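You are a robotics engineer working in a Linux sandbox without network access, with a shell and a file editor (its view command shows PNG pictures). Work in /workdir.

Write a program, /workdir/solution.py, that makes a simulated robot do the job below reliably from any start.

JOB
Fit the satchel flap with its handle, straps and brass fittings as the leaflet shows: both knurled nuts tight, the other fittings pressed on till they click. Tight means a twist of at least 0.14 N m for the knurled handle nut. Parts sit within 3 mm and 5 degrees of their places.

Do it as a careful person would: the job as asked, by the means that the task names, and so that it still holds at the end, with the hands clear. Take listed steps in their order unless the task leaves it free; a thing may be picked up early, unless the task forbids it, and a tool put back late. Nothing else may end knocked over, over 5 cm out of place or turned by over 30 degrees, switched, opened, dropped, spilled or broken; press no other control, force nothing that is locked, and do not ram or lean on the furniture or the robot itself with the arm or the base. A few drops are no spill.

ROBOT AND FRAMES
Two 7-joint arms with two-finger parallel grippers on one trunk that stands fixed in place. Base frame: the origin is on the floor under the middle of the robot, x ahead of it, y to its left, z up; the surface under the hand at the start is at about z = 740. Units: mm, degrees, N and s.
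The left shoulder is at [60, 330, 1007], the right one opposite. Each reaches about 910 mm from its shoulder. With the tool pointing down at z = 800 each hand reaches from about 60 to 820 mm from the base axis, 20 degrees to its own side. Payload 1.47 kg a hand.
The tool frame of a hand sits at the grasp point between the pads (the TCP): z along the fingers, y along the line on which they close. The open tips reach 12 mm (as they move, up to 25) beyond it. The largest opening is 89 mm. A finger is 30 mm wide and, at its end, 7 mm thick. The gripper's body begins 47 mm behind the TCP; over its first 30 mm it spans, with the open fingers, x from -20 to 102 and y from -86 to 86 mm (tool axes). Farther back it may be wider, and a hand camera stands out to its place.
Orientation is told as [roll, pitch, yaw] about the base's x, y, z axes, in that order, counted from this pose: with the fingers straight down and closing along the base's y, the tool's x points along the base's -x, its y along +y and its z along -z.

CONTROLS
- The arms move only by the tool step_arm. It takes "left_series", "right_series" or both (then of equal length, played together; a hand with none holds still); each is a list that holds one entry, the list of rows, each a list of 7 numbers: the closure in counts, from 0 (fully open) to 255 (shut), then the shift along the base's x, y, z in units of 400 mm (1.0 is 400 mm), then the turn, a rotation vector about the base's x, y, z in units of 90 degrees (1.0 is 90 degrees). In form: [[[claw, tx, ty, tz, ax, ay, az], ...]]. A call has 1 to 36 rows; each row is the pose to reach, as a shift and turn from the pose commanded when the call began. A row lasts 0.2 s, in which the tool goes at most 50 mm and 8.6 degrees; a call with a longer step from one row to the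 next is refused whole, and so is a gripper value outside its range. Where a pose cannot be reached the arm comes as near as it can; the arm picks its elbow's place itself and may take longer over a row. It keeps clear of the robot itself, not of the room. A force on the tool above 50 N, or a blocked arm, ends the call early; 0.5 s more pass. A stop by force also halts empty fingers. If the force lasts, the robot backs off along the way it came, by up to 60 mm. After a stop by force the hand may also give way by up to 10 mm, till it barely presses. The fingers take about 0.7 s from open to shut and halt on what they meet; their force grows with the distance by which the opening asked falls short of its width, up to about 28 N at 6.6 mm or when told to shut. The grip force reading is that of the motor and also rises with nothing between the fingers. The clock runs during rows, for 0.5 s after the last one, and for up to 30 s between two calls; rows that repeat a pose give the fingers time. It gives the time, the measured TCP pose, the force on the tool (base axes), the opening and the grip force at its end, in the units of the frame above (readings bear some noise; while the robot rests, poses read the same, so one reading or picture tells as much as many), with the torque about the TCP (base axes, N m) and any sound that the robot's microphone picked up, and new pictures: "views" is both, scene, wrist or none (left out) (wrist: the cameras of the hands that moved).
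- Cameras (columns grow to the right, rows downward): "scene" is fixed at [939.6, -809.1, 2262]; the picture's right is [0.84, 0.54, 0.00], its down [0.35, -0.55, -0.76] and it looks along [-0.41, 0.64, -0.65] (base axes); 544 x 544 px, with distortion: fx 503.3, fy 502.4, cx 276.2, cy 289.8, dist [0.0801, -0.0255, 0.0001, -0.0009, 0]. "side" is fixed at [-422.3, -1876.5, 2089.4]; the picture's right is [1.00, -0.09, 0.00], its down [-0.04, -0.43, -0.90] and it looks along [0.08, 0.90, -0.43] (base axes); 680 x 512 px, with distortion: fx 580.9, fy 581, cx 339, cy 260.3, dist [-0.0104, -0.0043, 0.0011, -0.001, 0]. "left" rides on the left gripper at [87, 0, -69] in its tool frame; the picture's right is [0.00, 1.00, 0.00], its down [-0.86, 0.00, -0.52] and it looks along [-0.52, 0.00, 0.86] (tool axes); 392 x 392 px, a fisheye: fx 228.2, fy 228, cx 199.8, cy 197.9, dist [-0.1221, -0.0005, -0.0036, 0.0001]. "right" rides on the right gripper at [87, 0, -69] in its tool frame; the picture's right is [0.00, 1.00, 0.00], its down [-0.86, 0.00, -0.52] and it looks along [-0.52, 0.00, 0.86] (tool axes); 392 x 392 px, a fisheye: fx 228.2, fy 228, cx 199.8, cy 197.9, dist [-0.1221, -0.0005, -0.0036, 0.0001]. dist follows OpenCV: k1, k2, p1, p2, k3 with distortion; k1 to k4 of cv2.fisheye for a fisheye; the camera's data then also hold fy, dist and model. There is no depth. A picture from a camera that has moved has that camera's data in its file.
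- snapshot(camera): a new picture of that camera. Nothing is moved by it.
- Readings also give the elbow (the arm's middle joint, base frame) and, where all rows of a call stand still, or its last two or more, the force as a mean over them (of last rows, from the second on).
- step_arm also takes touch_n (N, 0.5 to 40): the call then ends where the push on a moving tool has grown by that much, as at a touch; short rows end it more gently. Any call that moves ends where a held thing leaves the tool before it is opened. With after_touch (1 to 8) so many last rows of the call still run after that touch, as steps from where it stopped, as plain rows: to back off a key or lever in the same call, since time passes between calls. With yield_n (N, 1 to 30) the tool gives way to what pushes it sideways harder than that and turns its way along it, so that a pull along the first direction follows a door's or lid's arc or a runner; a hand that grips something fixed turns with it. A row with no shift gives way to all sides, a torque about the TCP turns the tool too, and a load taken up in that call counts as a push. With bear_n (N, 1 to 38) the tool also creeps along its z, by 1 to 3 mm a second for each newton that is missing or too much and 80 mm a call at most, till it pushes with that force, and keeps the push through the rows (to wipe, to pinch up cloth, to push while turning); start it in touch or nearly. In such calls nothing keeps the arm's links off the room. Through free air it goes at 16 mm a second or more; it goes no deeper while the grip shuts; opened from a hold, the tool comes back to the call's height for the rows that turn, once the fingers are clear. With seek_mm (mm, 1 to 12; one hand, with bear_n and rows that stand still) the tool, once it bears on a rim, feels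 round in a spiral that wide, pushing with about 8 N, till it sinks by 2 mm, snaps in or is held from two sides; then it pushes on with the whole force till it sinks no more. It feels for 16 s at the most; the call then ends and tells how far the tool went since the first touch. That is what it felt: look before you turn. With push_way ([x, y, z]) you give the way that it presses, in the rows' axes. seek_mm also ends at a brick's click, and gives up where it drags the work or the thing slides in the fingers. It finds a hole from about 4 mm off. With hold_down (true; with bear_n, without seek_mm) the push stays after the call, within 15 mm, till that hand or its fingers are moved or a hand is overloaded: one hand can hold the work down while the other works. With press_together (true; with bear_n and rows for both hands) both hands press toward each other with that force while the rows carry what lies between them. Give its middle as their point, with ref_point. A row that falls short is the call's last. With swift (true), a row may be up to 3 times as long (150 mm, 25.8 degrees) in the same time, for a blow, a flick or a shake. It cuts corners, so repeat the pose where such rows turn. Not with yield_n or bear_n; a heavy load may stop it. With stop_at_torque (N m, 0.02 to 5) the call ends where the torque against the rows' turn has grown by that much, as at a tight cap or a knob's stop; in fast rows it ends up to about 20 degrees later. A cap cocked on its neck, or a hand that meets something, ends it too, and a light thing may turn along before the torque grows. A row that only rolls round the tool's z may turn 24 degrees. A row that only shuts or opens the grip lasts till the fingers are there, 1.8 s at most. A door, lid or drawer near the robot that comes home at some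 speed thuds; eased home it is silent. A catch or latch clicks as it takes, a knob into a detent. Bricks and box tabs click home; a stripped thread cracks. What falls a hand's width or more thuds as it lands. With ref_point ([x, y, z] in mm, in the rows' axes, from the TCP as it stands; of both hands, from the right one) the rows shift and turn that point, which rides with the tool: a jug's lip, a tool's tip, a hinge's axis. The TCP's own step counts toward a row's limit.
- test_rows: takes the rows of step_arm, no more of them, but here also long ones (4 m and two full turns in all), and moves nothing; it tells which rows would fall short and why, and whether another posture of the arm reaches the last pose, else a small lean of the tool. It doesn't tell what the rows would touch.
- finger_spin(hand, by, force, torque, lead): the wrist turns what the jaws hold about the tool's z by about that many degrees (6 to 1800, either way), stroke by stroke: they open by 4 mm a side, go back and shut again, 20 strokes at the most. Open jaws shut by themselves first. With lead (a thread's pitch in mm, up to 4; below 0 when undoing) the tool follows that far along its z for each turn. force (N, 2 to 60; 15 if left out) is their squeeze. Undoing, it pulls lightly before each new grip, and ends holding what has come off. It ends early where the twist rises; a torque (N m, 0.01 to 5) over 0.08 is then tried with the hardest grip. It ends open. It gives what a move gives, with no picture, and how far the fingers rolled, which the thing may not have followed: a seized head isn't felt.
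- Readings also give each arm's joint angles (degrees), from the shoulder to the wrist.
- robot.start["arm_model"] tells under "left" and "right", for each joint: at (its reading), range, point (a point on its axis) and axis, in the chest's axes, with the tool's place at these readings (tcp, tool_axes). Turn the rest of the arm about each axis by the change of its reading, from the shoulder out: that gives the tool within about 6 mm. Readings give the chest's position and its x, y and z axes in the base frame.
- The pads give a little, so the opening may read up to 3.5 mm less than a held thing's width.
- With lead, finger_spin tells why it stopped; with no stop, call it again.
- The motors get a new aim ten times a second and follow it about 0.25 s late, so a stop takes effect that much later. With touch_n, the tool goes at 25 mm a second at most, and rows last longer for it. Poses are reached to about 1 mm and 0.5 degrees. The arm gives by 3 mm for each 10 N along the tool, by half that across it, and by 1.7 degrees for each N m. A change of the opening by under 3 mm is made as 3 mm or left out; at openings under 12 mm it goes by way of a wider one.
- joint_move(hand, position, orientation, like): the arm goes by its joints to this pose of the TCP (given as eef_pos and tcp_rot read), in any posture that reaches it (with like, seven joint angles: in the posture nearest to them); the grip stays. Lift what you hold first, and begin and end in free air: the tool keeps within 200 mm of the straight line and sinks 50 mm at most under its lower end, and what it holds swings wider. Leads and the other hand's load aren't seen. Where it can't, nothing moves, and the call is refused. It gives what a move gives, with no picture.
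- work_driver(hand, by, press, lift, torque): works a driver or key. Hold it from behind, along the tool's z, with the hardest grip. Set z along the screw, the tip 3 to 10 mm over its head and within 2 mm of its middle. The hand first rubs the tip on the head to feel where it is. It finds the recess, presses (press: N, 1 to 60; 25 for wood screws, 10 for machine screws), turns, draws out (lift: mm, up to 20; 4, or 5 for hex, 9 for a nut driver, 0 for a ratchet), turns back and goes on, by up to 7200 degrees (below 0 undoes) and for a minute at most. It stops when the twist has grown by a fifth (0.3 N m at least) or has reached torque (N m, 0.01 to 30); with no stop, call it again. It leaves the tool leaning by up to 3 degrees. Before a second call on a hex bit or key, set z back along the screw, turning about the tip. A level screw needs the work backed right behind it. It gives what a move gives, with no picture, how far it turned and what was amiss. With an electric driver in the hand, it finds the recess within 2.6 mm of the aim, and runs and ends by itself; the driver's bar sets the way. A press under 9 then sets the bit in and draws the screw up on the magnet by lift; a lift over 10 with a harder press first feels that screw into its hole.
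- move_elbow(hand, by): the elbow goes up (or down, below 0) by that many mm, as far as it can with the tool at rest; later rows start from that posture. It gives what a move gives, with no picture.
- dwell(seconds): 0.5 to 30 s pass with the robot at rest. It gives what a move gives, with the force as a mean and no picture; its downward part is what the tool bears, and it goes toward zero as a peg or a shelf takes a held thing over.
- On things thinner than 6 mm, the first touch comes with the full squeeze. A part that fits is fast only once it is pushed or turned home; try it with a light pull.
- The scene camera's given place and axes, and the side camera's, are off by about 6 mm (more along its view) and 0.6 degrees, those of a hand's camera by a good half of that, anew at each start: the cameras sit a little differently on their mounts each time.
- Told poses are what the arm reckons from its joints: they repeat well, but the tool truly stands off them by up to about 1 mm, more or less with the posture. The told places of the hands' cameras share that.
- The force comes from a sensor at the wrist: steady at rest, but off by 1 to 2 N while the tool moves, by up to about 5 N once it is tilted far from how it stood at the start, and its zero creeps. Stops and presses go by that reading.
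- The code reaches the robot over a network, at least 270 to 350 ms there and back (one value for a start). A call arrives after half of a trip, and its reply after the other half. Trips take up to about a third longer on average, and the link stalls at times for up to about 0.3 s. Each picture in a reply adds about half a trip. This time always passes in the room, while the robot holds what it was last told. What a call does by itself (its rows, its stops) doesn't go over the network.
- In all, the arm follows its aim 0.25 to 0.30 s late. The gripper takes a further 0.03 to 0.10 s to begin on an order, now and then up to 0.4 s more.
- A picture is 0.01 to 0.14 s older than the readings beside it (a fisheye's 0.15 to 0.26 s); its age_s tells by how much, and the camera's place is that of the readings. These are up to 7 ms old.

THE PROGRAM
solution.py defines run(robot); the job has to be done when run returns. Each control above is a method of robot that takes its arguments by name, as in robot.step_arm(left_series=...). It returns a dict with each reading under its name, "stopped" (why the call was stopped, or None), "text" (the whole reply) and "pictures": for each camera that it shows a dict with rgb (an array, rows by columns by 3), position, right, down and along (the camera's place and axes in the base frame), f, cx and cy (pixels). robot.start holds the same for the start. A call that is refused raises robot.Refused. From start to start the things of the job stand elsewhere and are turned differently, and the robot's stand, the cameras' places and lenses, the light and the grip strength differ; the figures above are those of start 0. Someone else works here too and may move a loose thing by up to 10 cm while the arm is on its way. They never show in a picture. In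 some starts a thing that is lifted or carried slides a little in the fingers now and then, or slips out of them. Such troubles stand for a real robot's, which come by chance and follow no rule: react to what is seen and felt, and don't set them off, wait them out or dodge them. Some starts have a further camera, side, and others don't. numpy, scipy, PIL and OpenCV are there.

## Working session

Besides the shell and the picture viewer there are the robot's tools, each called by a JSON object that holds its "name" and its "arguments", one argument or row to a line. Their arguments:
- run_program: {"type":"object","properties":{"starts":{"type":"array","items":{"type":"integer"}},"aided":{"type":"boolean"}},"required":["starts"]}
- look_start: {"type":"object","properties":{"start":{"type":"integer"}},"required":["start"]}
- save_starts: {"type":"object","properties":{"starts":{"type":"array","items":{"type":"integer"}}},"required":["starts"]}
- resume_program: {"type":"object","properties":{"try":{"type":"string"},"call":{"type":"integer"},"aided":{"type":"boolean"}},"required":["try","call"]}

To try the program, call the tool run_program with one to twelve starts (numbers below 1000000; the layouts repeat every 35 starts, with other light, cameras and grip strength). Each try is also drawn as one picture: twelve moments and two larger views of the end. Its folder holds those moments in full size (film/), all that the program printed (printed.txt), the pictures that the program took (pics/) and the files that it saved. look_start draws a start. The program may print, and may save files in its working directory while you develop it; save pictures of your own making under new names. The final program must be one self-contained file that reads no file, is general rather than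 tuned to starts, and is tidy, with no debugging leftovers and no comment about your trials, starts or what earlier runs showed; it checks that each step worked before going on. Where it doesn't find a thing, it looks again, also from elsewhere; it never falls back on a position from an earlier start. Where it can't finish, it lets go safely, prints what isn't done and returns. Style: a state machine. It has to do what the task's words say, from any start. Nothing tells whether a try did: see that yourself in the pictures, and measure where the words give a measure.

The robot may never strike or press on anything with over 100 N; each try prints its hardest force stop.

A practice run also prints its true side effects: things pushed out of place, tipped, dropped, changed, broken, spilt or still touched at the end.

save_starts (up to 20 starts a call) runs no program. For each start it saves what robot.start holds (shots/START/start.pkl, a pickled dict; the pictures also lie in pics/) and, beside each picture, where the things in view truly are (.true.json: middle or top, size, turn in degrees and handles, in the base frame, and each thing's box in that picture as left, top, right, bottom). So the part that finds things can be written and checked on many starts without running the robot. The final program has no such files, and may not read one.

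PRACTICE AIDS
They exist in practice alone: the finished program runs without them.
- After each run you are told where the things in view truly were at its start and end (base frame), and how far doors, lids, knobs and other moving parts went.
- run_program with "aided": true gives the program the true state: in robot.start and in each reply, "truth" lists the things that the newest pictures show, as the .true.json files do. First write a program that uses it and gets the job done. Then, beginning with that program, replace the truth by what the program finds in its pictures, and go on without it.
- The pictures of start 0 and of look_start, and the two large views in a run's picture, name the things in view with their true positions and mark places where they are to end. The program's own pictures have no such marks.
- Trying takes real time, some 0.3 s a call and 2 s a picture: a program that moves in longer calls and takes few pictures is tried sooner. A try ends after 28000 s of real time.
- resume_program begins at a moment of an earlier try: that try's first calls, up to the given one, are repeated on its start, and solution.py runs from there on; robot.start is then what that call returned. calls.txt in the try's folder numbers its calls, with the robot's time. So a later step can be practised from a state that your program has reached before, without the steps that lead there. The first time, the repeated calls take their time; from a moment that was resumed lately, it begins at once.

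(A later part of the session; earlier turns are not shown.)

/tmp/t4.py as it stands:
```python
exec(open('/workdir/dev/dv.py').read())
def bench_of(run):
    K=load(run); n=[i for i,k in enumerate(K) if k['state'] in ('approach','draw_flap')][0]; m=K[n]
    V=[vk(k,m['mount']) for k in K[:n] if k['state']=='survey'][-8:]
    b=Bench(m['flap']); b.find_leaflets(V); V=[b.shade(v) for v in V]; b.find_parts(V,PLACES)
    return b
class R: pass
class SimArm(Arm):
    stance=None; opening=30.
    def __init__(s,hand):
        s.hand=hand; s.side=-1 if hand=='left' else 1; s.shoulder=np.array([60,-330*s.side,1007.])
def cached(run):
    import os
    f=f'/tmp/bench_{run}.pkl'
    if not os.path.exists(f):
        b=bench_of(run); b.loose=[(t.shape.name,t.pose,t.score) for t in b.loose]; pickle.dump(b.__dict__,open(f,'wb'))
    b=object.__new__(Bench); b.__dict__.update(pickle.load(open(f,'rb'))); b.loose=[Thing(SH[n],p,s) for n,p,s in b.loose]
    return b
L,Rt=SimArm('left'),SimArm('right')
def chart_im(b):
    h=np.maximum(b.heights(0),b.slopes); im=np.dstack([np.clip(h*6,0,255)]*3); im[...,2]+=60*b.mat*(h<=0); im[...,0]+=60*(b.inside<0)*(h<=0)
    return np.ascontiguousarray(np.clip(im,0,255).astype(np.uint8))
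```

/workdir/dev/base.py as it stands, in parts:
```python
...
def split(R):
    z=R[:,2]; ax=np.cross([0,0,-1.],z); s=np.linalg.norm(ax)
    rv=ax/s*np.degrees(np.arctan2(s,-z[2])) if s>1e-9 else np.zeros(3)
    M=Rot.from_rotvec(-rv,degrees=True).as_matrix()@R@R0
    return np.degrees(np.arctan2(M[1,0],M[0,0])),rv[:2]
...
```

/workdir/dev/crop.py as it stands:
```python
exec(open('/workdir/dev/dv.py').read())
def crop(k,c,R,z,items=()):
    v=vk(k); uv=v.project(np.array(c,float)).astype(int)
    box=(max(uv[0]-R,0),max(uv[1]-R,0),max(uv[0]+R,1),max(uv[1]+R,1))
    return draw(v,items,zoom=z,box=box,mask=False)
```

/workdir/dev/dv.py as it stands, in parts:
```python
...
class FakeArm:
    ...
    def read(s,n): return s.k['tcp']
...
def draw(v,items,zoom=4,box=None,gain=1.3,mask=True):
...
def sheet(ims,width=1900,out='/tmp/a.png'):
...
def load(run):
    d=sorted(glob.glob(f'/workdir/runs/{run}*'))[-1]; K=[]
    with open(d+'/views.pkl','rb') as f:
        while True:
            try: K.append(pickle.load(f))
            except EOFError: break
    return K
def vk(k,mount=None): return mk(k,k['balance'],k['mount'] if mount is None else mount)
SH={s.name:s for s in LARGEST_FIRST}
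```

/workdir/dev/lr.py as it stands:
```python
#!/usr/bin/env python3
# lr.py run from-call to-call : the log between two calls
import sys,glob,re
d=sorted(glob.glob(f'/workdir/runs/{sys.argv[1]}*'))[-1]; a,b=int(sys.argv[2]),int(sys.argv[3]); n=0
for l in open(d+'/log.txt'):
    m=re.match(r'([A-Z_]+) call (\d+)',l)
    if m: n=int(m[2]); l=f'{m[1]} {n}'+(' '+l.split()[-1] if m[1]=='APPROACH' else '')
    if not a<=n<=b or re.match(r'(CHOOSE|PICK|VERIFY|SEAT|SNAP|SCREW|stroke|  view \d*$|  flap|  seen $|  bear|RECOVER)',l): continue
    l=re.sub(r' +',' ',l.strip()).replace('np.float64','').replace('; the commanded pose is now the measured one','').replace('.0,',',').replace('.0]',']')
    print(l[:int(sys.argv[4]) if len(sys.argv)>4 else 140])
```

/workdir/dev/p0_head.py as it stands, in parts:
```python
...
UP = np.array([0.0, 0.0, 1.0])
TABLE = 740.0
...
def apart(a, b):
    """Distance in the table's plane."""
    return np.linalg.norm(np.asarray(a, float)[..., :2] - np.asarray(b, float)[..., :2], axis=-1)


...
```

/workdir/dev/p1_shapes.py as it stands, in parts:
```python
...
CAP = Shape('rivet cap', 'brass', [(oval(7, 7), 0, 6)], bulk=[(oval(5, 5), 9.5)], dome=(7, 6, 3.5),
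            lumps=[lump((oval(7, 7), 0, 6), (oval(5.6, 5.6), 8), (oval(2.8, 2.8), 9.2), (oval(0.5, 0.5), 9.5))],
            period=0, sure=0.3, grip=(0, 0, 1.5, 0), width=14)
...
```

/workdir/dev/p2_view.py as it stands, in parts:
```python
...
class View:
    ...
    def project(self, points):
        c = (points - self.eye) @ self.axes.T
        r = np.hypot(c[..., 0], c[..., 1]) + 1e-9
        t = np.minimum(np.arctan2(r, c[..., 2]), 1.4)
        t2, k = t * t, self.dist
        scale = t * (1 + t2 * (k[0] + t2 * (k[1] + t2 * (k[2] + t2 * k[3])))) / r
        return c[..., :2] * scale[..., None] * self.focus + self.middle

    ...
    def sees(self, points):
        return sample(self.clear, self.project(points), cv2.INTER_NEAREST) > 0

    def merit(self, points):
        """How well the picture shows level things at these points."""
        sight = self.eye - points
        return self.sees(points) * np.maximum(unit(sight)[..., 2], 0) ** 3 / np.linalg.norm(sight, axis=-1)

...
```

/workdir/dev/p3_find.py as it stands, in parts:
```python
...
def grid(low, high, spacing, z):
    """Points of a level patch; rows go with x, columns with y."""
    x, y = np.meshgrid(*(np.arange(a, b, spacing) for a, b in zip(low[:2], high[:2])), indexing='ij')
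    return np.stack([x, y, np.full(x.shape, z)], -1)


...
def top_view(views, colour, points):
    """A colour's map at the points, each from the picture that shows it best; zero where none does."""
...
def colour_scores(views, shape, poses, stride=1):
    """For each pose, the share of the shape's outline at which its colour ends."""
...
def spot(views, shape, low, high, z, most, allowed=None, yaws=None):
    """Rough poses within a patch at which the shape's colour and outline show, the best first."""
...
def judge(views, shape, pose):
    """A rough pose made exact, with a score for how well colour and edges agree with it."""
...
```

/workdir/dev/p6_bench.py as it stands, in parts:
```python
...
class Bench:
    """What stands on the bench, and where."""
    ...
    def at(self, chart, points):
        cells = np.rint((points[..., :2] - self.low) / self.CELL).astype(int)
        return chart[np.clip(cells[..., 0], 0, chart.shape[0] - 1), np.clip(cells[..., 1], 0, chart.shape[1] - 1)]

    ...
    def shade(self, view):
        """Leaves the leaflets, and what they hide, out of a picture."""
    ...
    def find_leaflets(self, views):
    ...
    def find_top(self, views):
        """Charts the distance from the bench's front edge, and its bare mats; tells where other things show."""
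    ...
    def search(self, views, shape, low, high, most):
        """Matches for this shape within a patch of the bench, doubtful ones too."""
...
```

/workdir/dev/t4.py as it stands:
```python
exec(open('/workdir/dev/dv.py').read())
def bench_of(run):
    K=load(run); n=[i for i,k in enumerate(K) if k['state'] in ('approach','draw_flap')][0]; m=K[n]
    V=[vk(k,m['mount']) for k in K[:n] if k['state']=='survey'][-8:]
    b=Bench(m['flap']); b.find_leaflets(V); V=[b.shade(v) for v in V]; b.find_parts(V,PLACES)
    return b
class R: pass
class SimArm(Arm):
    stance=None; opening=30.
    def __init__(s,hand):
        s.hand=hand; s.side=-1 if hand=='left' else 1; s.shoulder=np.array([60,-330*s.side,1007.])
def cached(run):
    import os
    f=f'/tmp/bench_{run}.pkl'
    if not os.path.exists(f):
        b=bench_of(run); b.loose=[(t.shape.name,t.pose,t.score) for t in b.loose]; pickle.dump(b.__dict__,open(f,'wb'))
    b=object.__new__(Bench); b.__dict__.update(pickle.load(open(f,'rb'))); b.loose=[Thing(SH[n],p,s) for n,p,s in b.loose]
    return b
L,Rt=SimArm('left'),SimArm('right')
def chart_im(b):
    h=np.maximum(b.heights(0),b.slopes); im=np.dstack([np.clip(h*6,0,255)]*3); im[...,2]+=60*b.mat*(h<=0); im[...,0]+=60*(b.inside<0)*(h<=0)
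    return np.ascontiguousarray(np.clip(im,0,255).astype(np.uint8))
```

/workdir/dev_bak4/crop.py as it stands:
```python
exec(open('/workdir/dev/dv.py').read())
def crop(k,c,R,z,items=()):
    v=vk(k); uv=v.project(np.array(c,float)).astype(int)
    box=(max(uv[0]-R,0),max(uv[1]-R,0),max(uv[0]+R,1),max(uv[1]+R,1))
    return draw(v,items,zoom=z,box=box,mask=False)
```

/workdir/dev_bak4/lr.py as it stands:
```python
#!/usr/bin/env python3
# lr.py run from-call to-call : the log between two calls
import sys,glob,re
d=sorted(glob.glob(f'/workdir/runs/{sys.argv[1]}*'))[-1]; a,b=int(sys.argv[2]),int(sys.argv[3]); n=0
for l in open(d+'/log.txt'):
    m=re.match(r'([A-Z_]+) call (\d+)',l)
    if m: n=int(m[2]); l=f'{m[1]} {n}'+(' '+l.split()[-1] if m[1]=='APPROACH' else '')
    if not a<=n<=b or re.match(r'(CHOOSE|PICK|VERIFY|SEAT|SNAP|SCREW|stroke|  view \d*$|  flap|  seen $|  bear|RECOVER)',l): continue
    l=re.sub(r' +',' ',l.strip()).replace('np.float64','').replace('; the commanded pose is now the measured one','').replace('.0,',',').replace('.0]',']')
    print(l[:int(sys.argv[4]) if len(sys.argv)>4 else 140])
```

View /tmp/a.png

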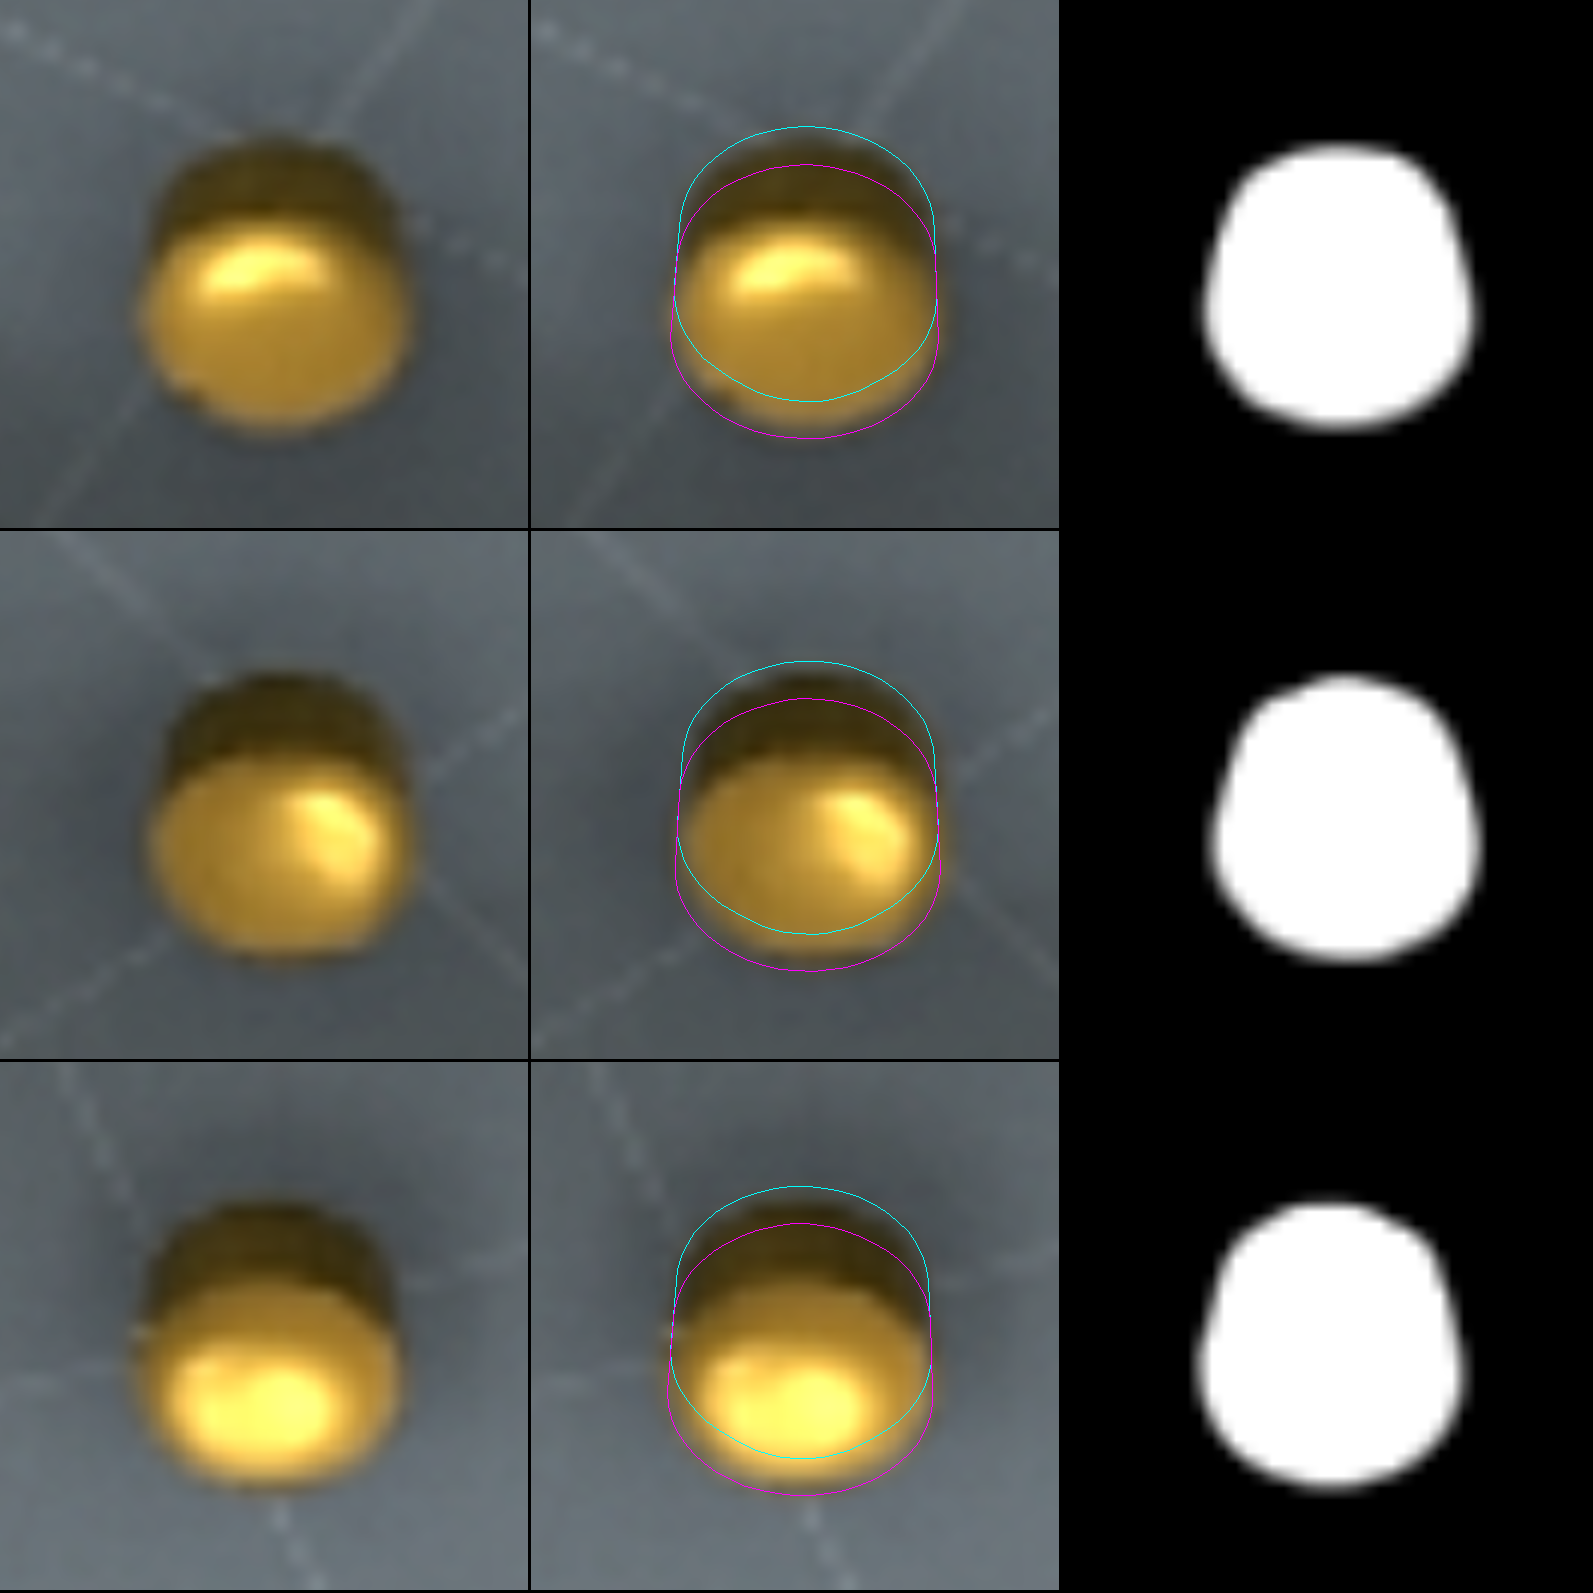

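```bash
cd /workdir; python3 dev/lr.py 035_start3 336 430 150 | grep -v -E 'TEST|cannot get|SET_DOWN' | head -60; cat /tmp/n5.py
```

```text
down [ 470.5 -5.6 769.3 -120.1 -31.9 0.3] [ 0.6 -1. 2.3] 14.1
SEARCH 353
seen [(0, [477, 1, 740, 0], (0.44)), (0, [476, 4, 740, 0], (0.63))]
APPROACH 357 cap
move 5 left 240.0 58.0 0.0 0.0 ferry-32 tip0 [471. -4. 740. 0.] [476.5 3.6 740. 0. ] J [36. 1. 3.]
INSPECT 357
view 54 true [ 1.5 -1.6] z 740.0 740.0 yaw -85.0 0.0 tilt 180
view 55 true [ 1.5 -1.6] z 740.0 740.0 yaw -85.0 0.0 tilt 180
view 56 true [ 1.5 -1.6] z 740.0 740.0 yaw -85.0 0.0 tilt 180
postures [(0, 686), (90, 1087), (180, 1094)]
posture 180 [476.8 2.4 740. 0. ]
APPROACH 363 cap
TROUBLE Trouble('the rivet cap is out of reach')
SEARCH 365
seen [(0, [476, 3, 740, 0], (0.62)), (0, [476, 3, 740, 0], (0.62))]
APPROACH 369 cap
INSPECT 369
view 58 true [ 1.5 -1.2] z 740.0 740.0 yaw -85.0 0.0 tilt 180
view 59 true [ 1.5 -1.2] z 740.0 740.0 yaw -85.0 0.0 tilt 180
view 60 true [ 1.5 -1.2] z 740.0 740.0 yaw -85.0 0.0 tilt 180
postures [(0, 685), (90, 1094), (180, 1097)]
posture 180 [476.8 2.3 740. 0. ]
APPROACH 375 cap
TROUBLE Trouble('the rivet cap is out of reach')
SEARCH 377
seen [(0, [476, 3, 740, 0], (0.64)), (0, [476, 3, 740, 0], (0.64))]
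APPROACH 381 cap
INSPECT 381
view 62 true [ 1.7 -1.1] z 740.0 740.0 yaw -85.0 0.0 tilt 180
view 63 true [ 1.7 -1.1] z 740.0 740.0 yaw -85.0 0.0 tilt 180
view 64 true [ 1.7 -1.1] z 740.0 740.0 yaw -85.0 0.0 tilt 180
postures [(0, 681), (90, 1084), (180, 1087)]
posture 180 [476.9 2.5 740. 0. ]
APPROACH 387 cap
view 65 true [ 1.1 -0.5] z 740.0 740.0 yaw -85.0 0.0 tilt 180
move 12 left 240.0 58.0 0.0 0.0 ferry-32 tip180 [471. 52. 740. 80.] [476.9 2.5 740. 0. ] J [10. 78. -2.]
grip 13.5 [-0. -0.2 -0.1 0. 0.3 -0.1]
down [ 468.2 -17.9 769.4 -120.2 -31.8 0.2] [ 0.6 -0.9 1.8] 13.5
SEARCH 404
APPROACH 408 cap
seen [(0, [495, 23, 740, 0], (0.53)), (0, [495, 23, 740, 0], (0.53))]
move 9 left 270.0 0.0 4.0 0.0 ferry0 tip0 [471. 66. 740. 20.] [495. 23.3 740. 0. ] J [29. 23. 7.]
grip 14.7 [-0. -0.2 0.1 -0.1 0.2 -0.1]
down [472.6 62.1 766.3 -69.9 0.1 -0.2] [1. 0.2 1.2] 14.7
SEARCH 417
seen [(0, [471, 64, 740, 20], (0.51)), (0, [471, 64, 740, 0], (0.51))]
APPROACH 419 cap
move 9 left 270.0 0.0 4.0 0.0 ferry0 tip0 [471. 66. 740. 20.] [470.9 64.4 740. 20. ] J [29. -1. 4.]
INSPECT 419
view 69 true [ 1.1 -1.4] z 737.0 740.0 yaw -19.0 20.0 tilt 86
view 70 true [ 1.1 -1.4] z 737.0 740.0 yaw -19.0 20.0 tilt 86
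view 71 true [ 1.1 -1.4] z 737.0 740.0 yaw -19.0 20.0 tilt 86
postures [(0, 516), (90, 989), (180, 888)]
posture 90 [471.5 62.3 740. 165. ]
APPROACH 425 cap
TROUBLE Trouble('the rivet cap is out of reach')
FINISH 425
END 427 1054.0 1218 todo 9 cpu 198 MB 396
exec(open('/workdir/dev/crop.py').read())
note=lambda *a: print(*a,end=' ')
K=load('032_start4')
for ids in ((2,3,4),(7,8,9),(17,18,19),(0,),(5,),(15,)):
    k=K[ids[0]]; sh=SH[k['thing'][0]]; t=min([t for t in k['truth'] if t['name']==sh.name],key=lambda t:apart(t['centre'],k['thing'][1]))
    t0=time.time(); s,p=fit_posture([vk(K[i]) for i in ids],sh,np.array(t['centre'])); print(sh.name,t['tilt'],t['yaw'],'->',s.tip,p-np.r_[t['centre'][:2],0,0],round(time.time()-t0,1))
```

```bash
cd /workdir; cat > /tmp/p1.py <<'E'
exec(open('/workdir/dev/dv.py').read())
K=load('035_start3'); ims=[]
for ids,p in (((54,55,56),(477.8,1.2,740)),((69,70,71),(472,63,740))):
  for i in ids:
    k=K[i]; v=vk(k); p=np.array(p,float); u=v.project(p[:3]+4*UP).astype(int); z=8; R=22
    box=(u[0]-R,u[1]-R,u[0]+R,u[1]+R)
    im=draw(v,[],z,box,1.2,False); ims.append(im.copy())
K=load('032_start4')
for ids in ((2,3,4),(7,8,9),(17,18,19)):
    k=K[ids[0]]; sh=SH[k['thing'][0]]; t=min([t for t in k['truth'] if t['name']==sh.name],key=lambda t:apart(t['centre'],k['thing'][1])); print(t)
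    for i in ids:
        v=vk(K[i]); u=v.project(np.array(t['centre'],float)).astype(int); R=22 if sh is CAP else 44; box=(u[0]-R,u[1]-R,u[0]+R,u[1]+R)
        ims.append(draw(v,[],176//R,box,1.2,False))
sheet(ims,1070)
E
python3 /tmp/p1.py
```

```text
{'name': 'knurled handle nut', 'centre': [463.0, -88.0, 750.0], 'size': [19.0, 19.0, 16.0], 'yaw': -38.0, 'tilt': 90, 'foot_top_z': [739.0, 760.0]}
{'name': 'rivet cap', 'centre': [470.0, 36.0, 747.0], 'size': [14.0, 14.0, 10.0], 'yaw': 59.0, 'tilt': 86, 'foot_top_z': [737.0, 756.0]}
{'name': 'strap keeper', 'centre': [487.0, 102.0, 746.0], 'size': [46.0, 12.0, 9.0], 'yaw': 140.0, 'tilt': 90, 'foot_top_z': [740.0, 752.0]}
```

View /tmp/a.png

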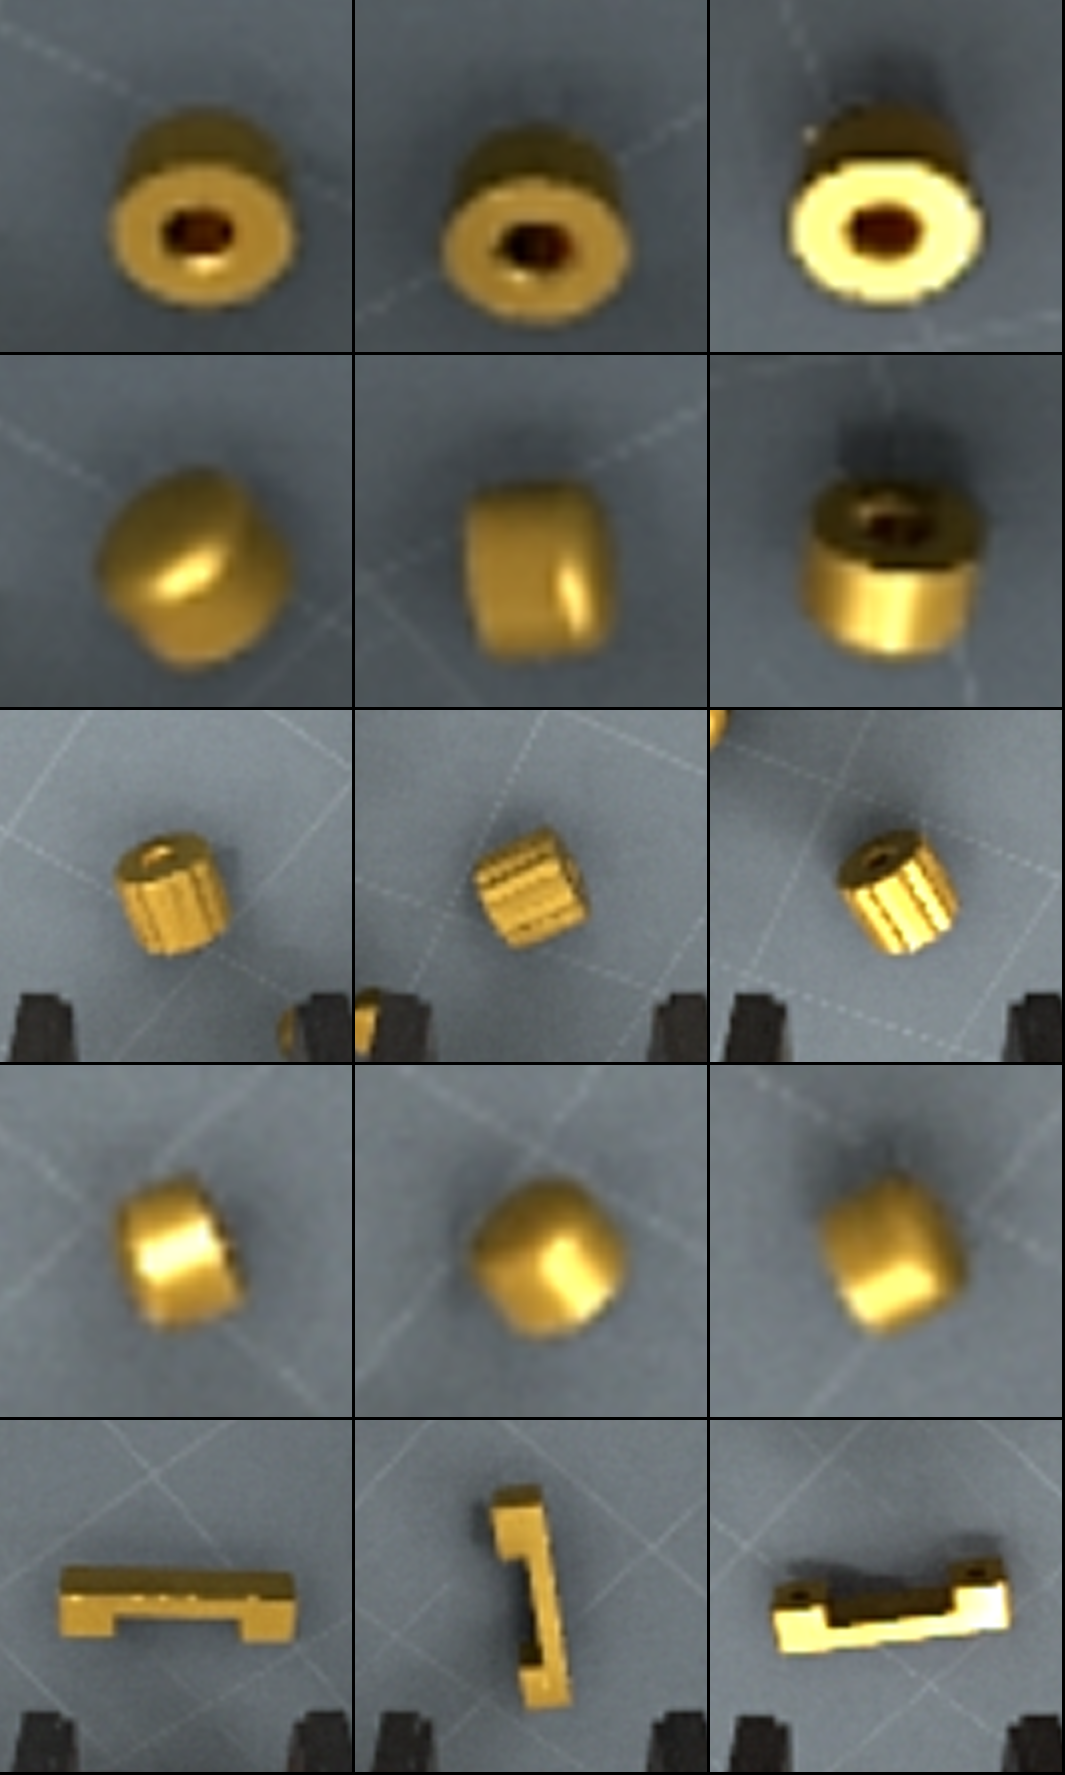

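```bash
cd /workdir; awk '$1>=317 && $1<=353 || $1>=387 && $1<=404 {print $1,$2,$3,$4,$5,$6,$7,$8,$9}' runs/035_start3/joints.txt; python3 -c "
import pickle
M=pickle.load(open('/workdir/shots/18/start.pkl','rb'))['arm_model']['left']
for k,v in M.items(): print(k,v)"
```

```text
318 inspect 57.7 30.1 -19.6 109.9 14.5 42.7 100.3
320 approach 49.3 22.5 -19.1 135.4 -36.7 -9.9 40.3
321 approach 13.0 81.3 -5.3 39.5 -121.5 -89.5 53.4
322 pick 17.0 79.9 -4.0 48.2 -119.9 -82.3 49.5
323 pick 17.0 79.9 -4.0 48.3 -120.0 -82.3 49.5
325 recover 17.0 79.9 -4.0 48.3 -120.0 -82.3 49.5
326 recover 17.2 75.3 -4.1 52.6 -120.1 -82.6 49.7
328 recover 17.2 75.3 -4.0 52.5 -120.1 -82.6 49.7
329 recover 17.4 71.6 -4.3 55.1 -120.1 -83.3 50.7
331 recover 17.4 71.7 -4.3 55.0 -120.1 -83.3 50.6
332 recover 17.7 68.5 -4.6 56.5 -120.2 -84.3 52.0
334 recover 17.7 68.4 -4.6 56.5 -120.2 -84.3 52.0
335 recover 18.0 65.5 -4.9 57.4 -120.2 -85.5 53.7
337 recover 18.0 65.6 -4.9 57.4 -120.2 -85.5 53.7
338 recover 18.3 62.9 -5.2 57.7 -120.2 -86.7 55.6
340 recover 18.3 63.0 -5.2 57.7 -120.2 -86.7 55.6
341 recover 18.6 60.8 -5.6 57.1 -120.1 -88.3 58.0
343 recover 18.6 60.8 -5.6 57.1 -120.1 -88.3 58.0
344 recover 18.9 59.0 -6.0 55.7 -119.9 -90.1 60.7
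346 recover 18.9 59.1 -6.0 55.6 -119.9 -90.0 60.7
347 recover 19.2 57.8 -6.4 53.2 -119.6 -92.0 63.8
349 set_down 41.5 49.9 -21.9 57.8 -148.5 -77.3 79.0
350 set_down 67.6 80.5 -54.4 42.1 -156.4 -78.5 101.0
351 set_down 67.4 81.1 -54.4 41.8 -156.1 -78.3 101.1
352 set_down 67.4 81.1 -54.4 41.8 -156.1 -78.3 101.1
353 set_down 67.4 79.5 -55.4 39.8 -156.1 -81.6 100.8
387 inspect 65.5 29.5 -29.1 113.6 21.1 42.3 95.3
389 approach 51.0 20.6 -20.7 139.3 -26.8 -10.3 32.1
390 approach 9.6 78.1 -1.5 45.9 -125.9 -88.1 50.5
391 pick 13.4 77.1 -0.3 54.1 -124.1 -80.7 46.8
392 pick 13.4 77.1 -0.2 54.2 -124.1 -80.7 46.8
394 recover 13.4 77.1 -0.2 54.2 -124.1 -80.7 46.8
395 recover 12.1 73.0 2.6 57.3 -126.7 -80.1 48.5
397 recover 12.1 73.0 2.6 57.2 -126.7 -80.2 48.5
398 recover 12.3 69.4 2.4 59.7 -126.6 -80.9 49.5
400 set_down 39.9 54.1 -18.2 67.3 -147.4 -64.3 73.4
401 set_down 60.8 85.5 -48.6 25.0 -161.3 -85.7 106.2
402 set_down 60.5 86.4 -49.7 24.1 -160.1 -85.8 106.3
403 set_down 60.6 86.4 -49.7 24.2 -160.1 -85.8 106.3
404 set_down 62.0 83.5 -51.2 25.6 -159.3 -87.3 105.3
at [99.93, -22.0, -75.05, 117.43, -22.64, 70.03, -145.9]
range [[-175.0, 175.0], [-116.0, 118.0], [-175.0, 175.0], [-3.0, 181.0], [-175.0, 175.0], [-95.0, 178.0], [-175.0, 175.0]]
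point [[60.0, 330.0, 0.0], [60.0, 330.0, 0.0], [78.9, 438.1, 271.7], [126.7, 417.0, 276.7], [430.2, 247.6, 227.0], [430.2, 247.6, 227.0], [493.2, 204.9, 130.1]]
axis [[0.0, 0.0, -1.0], [0.985, -0.1724, 0.0], [-0.0646, -0.369, -0.9272], [0.4085, 0.8379, -0.3619], [-0.7783, 0.5269, 0.3414], [0.5606, 0.8281, -0.0002], [0.0, 0.0002, 1.0]]
slides [False, False, False, False, False, False, False]
tcp [493.2, 204.9, -19.7]
tool_axes [[-1.0, 0.0, 0.0], [0.0, 1.0, -0.0002], [0.0, -0.0002, -1.0]]
```

```bash
cd /workdir; grep 'parts' runs/035_start5/log.txt | sed -n '1,3p' | cut -c1-500; cat > /tmp/sm2.py <<'E'
exec(open('/workdir/dev/t4.py').read())
K=load('035_start5'); S=[i for i,k in enumerate(K) if k['state']=='survey']
p=np.array([324,307,740,0.])
for grp in (S[:8],S[8:16]):
    m=K[grp[-1]+5]
    V=[vk(K[i],m['mount']) for i in grp]
    b=Bench(m['flap']); b.find_leaflets(V); V=[b.shade(v) for v in V]; b.find_top(V); print('inside',b.at(b.inside,p[:3]))
    for v in V:
        print(v.eye.round(), v.sees(p[:3]), (v.merit(p[:3])*1000).round(2), np.round(judge([v],CAP,p)[0],2) if v.sees(p[:3]) else '', colour_scores([v],CAP,p[None]), v.at(v.colours['brass'],p[:3]+6*UP))
    print(spot(V,CAP,p-60,p+60,TABLE,5), [t.pose for t in b.search(V,CAP,b.low+60,b.high-60,8)])
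    pts=grid(p-10,p+10,2,746); l,t=cv2.split(top_view(V,'brass',pts)); print(l.round(1))
E
python3 /tmp/sm2.py
```

```text
  parts bar(511,534,754):0.30 handle(377,321,740):0.47 strap(525,593,754):0.40 strap(544,650,754):0.30 tab(625,11,754):0.45 tab(613,70,754):0.45 frame(709,-149,740):0.54 lock(341,92,740):0.53 keeper(456,-135,740):0.56 keeper(516,-183,740):0.45 nut(456,14,740):0.59 nut(431,-40,740):0.55 cap(418,-86,740):0.46 cap(512,55,740):0.45 cap(487,-39,740):0.45 cap(390,105,740):0.43 cap(391,165,740):0.40 [546.6 277.3 740.  272.1] [-3.52  1.03 -3.23 -0.28  0.35  0.01]
  parts frame(709,-149,740):0.54 lock(341,91,740):0.59 keeper(456,-136,740):0.55 keeper(515,-184,740):0.46 [547.5 275.7 740.  271.4] [-4.11  1.45 -3.25 -0.21  0.46  0.  ]
  parts frame(709,-149,740):0.53 lock(341,91,740):0.56 keeper(456,-136,740):0.56 keeper(515,-184,740):0.50 [547.4 275.6 740.  271.4] [-4.34  1.48 -3.21 -0.2   0.5   0.09]
inside 36.0
[ 678.  256. 1130.] True 0.76 0.32 [0.] [0.   1.01]
[ 678.  256. 1130.] True 0.76 0.32 [0.] [0.   1.01]
[ 678.  622. 1132.] False 0.0  [0.] [0.  0.7]
[ 662.  524. 1110.] True 0.57 0.26 [0.] [0.   1.02]
[ 699.  301. 1132.] True 0.69 0.2 [0.] [0.   0.93]
[ 606.   42. 1143.] False 0.0  [0.] [0.   0.07]
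[ 605. -190. 1143.] False 0.0  [0.] [0.   0.05]
[ 383. -190. 1143.] False 0.0  [0.] [0.   0.04]
[] [array([431.81, -44.28, 740.  ,   0.  ]), array([458.03,  14.54, 740.  ,   0.  ]), array([ 529.87, -197.7 ,  740.  ,    0.  ]), array([ 440.77, -135.9 ,  740.  ,    0.  ]), array([ 474.69, -140.18,  740.  ,    0.  ]), array([ 504.67, -174.74,  740.  ,    0.  ])]
[[0.  0.  0.  0.  0.  0.  0.  0.  0.  0. ]
 [0.  0.  0.  0.  0.  0.  0.  0.  0.  0. ]
 [0.  0.  0.  0.  0.  0.  0.  0.  0.  0. ]
 [0.  0.  0.  0.  0.  0.  0.  0.  0.  0. ]
 [0.  0.  0.  0.  0.  0.  0.  0.  0.  0. ]
 [0.  0.  0.  0.  0.  0.  0.  0.  0.  0. ]
 [0.  0.  0.  0.  0.  0.  0.  0.  0.  0. ]
 [0.  0.  0.  0.  0.1 0.1 0.  0.  0.  0. ]
 [0.  0.  0.  0.1 0.3 0.4 0.1 0.  0.  0. ]
 [0.  0.  0.2 0.4 0.6 0.6 0.2 0.  0.  0. ]]
inside 42.0
[ 484.  -28. 1131.] True 0.71 0.23 [0.15] [0.38 1.44]
[ 676.  264. 1132.] True 0.77 0.31 [0.29] [0.44 1.48]
[ 676.  264. 1132.] True 0.77 0.31 [0.29] [0.44 1.48]
[ 648.  672. 1134.] False 0.0  [0.] [0.13 1.25]
[ 638.  598. 1113.] True 0.5 0.24 [0.18] [0.32 1.41]
[ 698.  346. 1131.] True 0.69 0.24 [0.16] [0.3  1.39]
[ 597.   70. 1145.] False 0.0  [0.] [0.   0.08]
[ 575. -151. 1147.] False 0.0  [0.] [0.   0.03]
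[] [array([ 528.67, -195.5 ,  740.  ,    0.  ]), array([ 438.67, -133.74,  740.  ,    0.  ]), array([ 472.87, -137.86,  740.  ,    0.  ]), array([ 503.3 , -174.01,  740.  ,    0.  ]), array([ 467.39, -137.24,  740.  ,    0.  ]), array([ 444.55, -134.28,  740.  ,    0.  ]), array([547.07, 362.56, 747.  ,   0.  ]), array([614.53, 366.62, 747.  ,   0.  ]), array([553.39, 190.98, 747.  ,   0.  ]), array([612.37, 397.68, 747.  ,   0.  ]), array([620.29, 186.24, 747.  ,   0.  ]), array([515.95, 190.42, 747.  ,   0.  ]), array([620.13, 159.58, 747.  ,   0.  ]), array([620.25, 186.28, 747.  ,   0.  ])]
[[0.  0.  0.  0.  0.  0.  0.  0.  0.  0. ]
 [0.  0.  0.  0.  0.  0.  0.  0.  0.  0. ]
 [0.  0.  0.  0.  0.  0.  0.  0.  0.  0. ]
 [0.  0.  0.  0.  0.  0.1 0.  0.  0.  0. ]
 [0.  0.  0.  0.  0.1 0.2 0.1 0.  0.  0. ]
 [0.  0.  0.1 0.4 0.4 0.4 0.3 0.1 0.  0. ]
 [0.  0.  0.2 0.6 0.7 0.7 0.4 0.1 0.  0. ]
 [0.  0.  0.3 0.9 0.9 0.9 0.4 0.1 0.  0. ]
 [0.  0.  0.2 0.6 0.8 0.7 0.3 0.  0.  0. ]
 [0.  0.  0.  0.1 0.3 0.1 0.  0.  0.  0. ]]
```

```bash
cd /workdir; python3 dev/lr.py 035_start9 480 512 200; python3 dev/lr.py 035_start4 330 470 110 | grep -v -E '^(ALIGN|move|press|grip|! |APPROACH|view)'
```

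```text
APPROACH 481 lock
view 72 true [0.1 1.4] z 740.0 740.0 yaw 2.0 -179.2 tilt 0
move 7 left 180.0 0.0 0.0 0.0 [341. 231. 745. 453.] [ 468.7 -146.9 740. 181.8] J [44. 39. 7.]
grip 29.9 [-0.1 0.3 0.2 -0.1 -0.1 0.1]
ALIGN 485
! 488 ['stopped in row 10 (left hand): the held thing left the tool']
TROUBLE Trouble('the part slipped out of the fingers')
SEARCH 491
APPROACH 493 lock
seen [(0, [225, 105, 740, -274], (0.57)), (0, [225, 105, 740, 86], (0.57))]
move 21 left 180.0 0.0 0.0 0.0 [341. 231. 745. 453.] [ 225.5 105.3 740. -274. ] J [ 38. -24. 18.]
grip 29.9 [-0.4 -0.3 0.5 -0.1 -0.1 -0.1]
ALIGN 497
held oval turn lock [-0.5 -0.06 0. 1.35] 0.47
lower [ 0.1 -0.5 4.3 0.3 0.1 -0.1] [0.5 0.3 0.2]
seek [ 2.2 -1.2 1. 0.3 0.3 0.2] [6.1 2.5 4.9]
! 504 ['heard: snap', 'stopped in row 5 (left hand): the force on the tool passed its limit at 50 N (the readings are from after the stop)']
press True -1.7
verify oval turn lock [ 0.4 0. 0. -0.7] 0.58
FINISH 509
END 512 1197.3 1534 todo 0 cpu 76 MB 417
verify rivet cap [-0.3 1.4 0. 0. ] 0.57
held rivet cap [-0.4 -0.42 0. 0. ] 0.54
lower [ 0.5 0.1 6.3 -0. -0.1 -0.2] [-1. -0.6 0.3]
seek [-1.9 1. 0. -0.1 0.2 -0.1] [-0.3 -0.8 0.1]
verify rivet cap [-0.2 1. 0. 0. ] 0.57
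held rivet cap [-0.49 -0.35 0. 0. ] 0.53
lower [ 0.4 -0.3 5.9 0.1 -0.1 -0. ] [-1.3 -0.1 0.7]
seek [-0.8 -0.1 -0.3 -0.1 0.1 -0.2] [-0.2 -0.6 -0.9]
verify rivet cap [-0.7 0.4 0. 0. ] 0.57
held rivet cap [-0.25 -0.4 0. 0. ] 0.52
lower [ 0. -0. 6. -0.2 -0.1 0.1] [-1.6 -0.2 0.4]
seek [-0.7 -0.2 -0.6 -0.1 0.3 0. ] [-0.2 -0.3 0.5]
verify rivet cap [-0.2 0.7 0. 0. ] 0.57
held strap keeper [-0.63 -0.16 0. 0.24] 0.56
lower [-0.2 -0.4 4.1 0. -0.1 -0. ] [-0.5 0.2 -0.2]
seek [-5.6 5.8 0.9 -0.4 0.5 0.2] [-6.2 -6.8 11.9]
verify strap keeper [1.1 0.2 0. 0.3] 0.65
CALIBRATE 398
mount [ 2.45 1.46 -5.08 0.05 -0.12 -0.26] [620.9 276.7 740. 268.1] 43
TROUBLE Trouble("the flap's stitches do not show")
SEARCH 403
seen [(0, [663, -145, 740, 165], (0.68)), (0, [663, -145, 740, 165], (0.68))]
CALIBRATE 411
mount [ 2.21 1.19 -4.95 -0.01 -0.06 -0.28] [620.9 276.7 740. 268.1] 50
seen [(0, [663, -145, 740, 165], (0.62)), (0, [663, -145, 740, 165], (0.62))]
SET_DOWN 420
down [ 589. -107.7 769.4 0.1 0.1 0.1] [0. 0.1 0.6] 11.9
SEARCH 425
seen [(0, [586, -111, 740, 180], (0.67)), (0, [586, -111, 740, 0], (0.67))]
INSPECT 430
postures [(0, 3544), (90, 3263), (180, 2947)]
posture 0 [ 586.5 -108. 740. 0. ]
held strap keeper [ 0.66 -0.06 0. 0.15] 0.7
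lower [ 0.1 0.4 5.2 0.1 0.1 -0. ] [-0.3 0. 0.3]
seek [-1.2 5.7 2.2 -0.1 0.3 0.7] [-7.5 -0.2 9. ]
verify strap keeper [-0.7 0.1 0. 0.6] 0.75
seen [(0, [743, -48, 740, 60], (0.54)), (0, [743, -48, 740, 60], (0.54))]
SET_DOWN 460
down [ 586.5 -104.7 769.6 79.9 20. 0.4] [ 0.1 -0.4 0.6] 38.0
```

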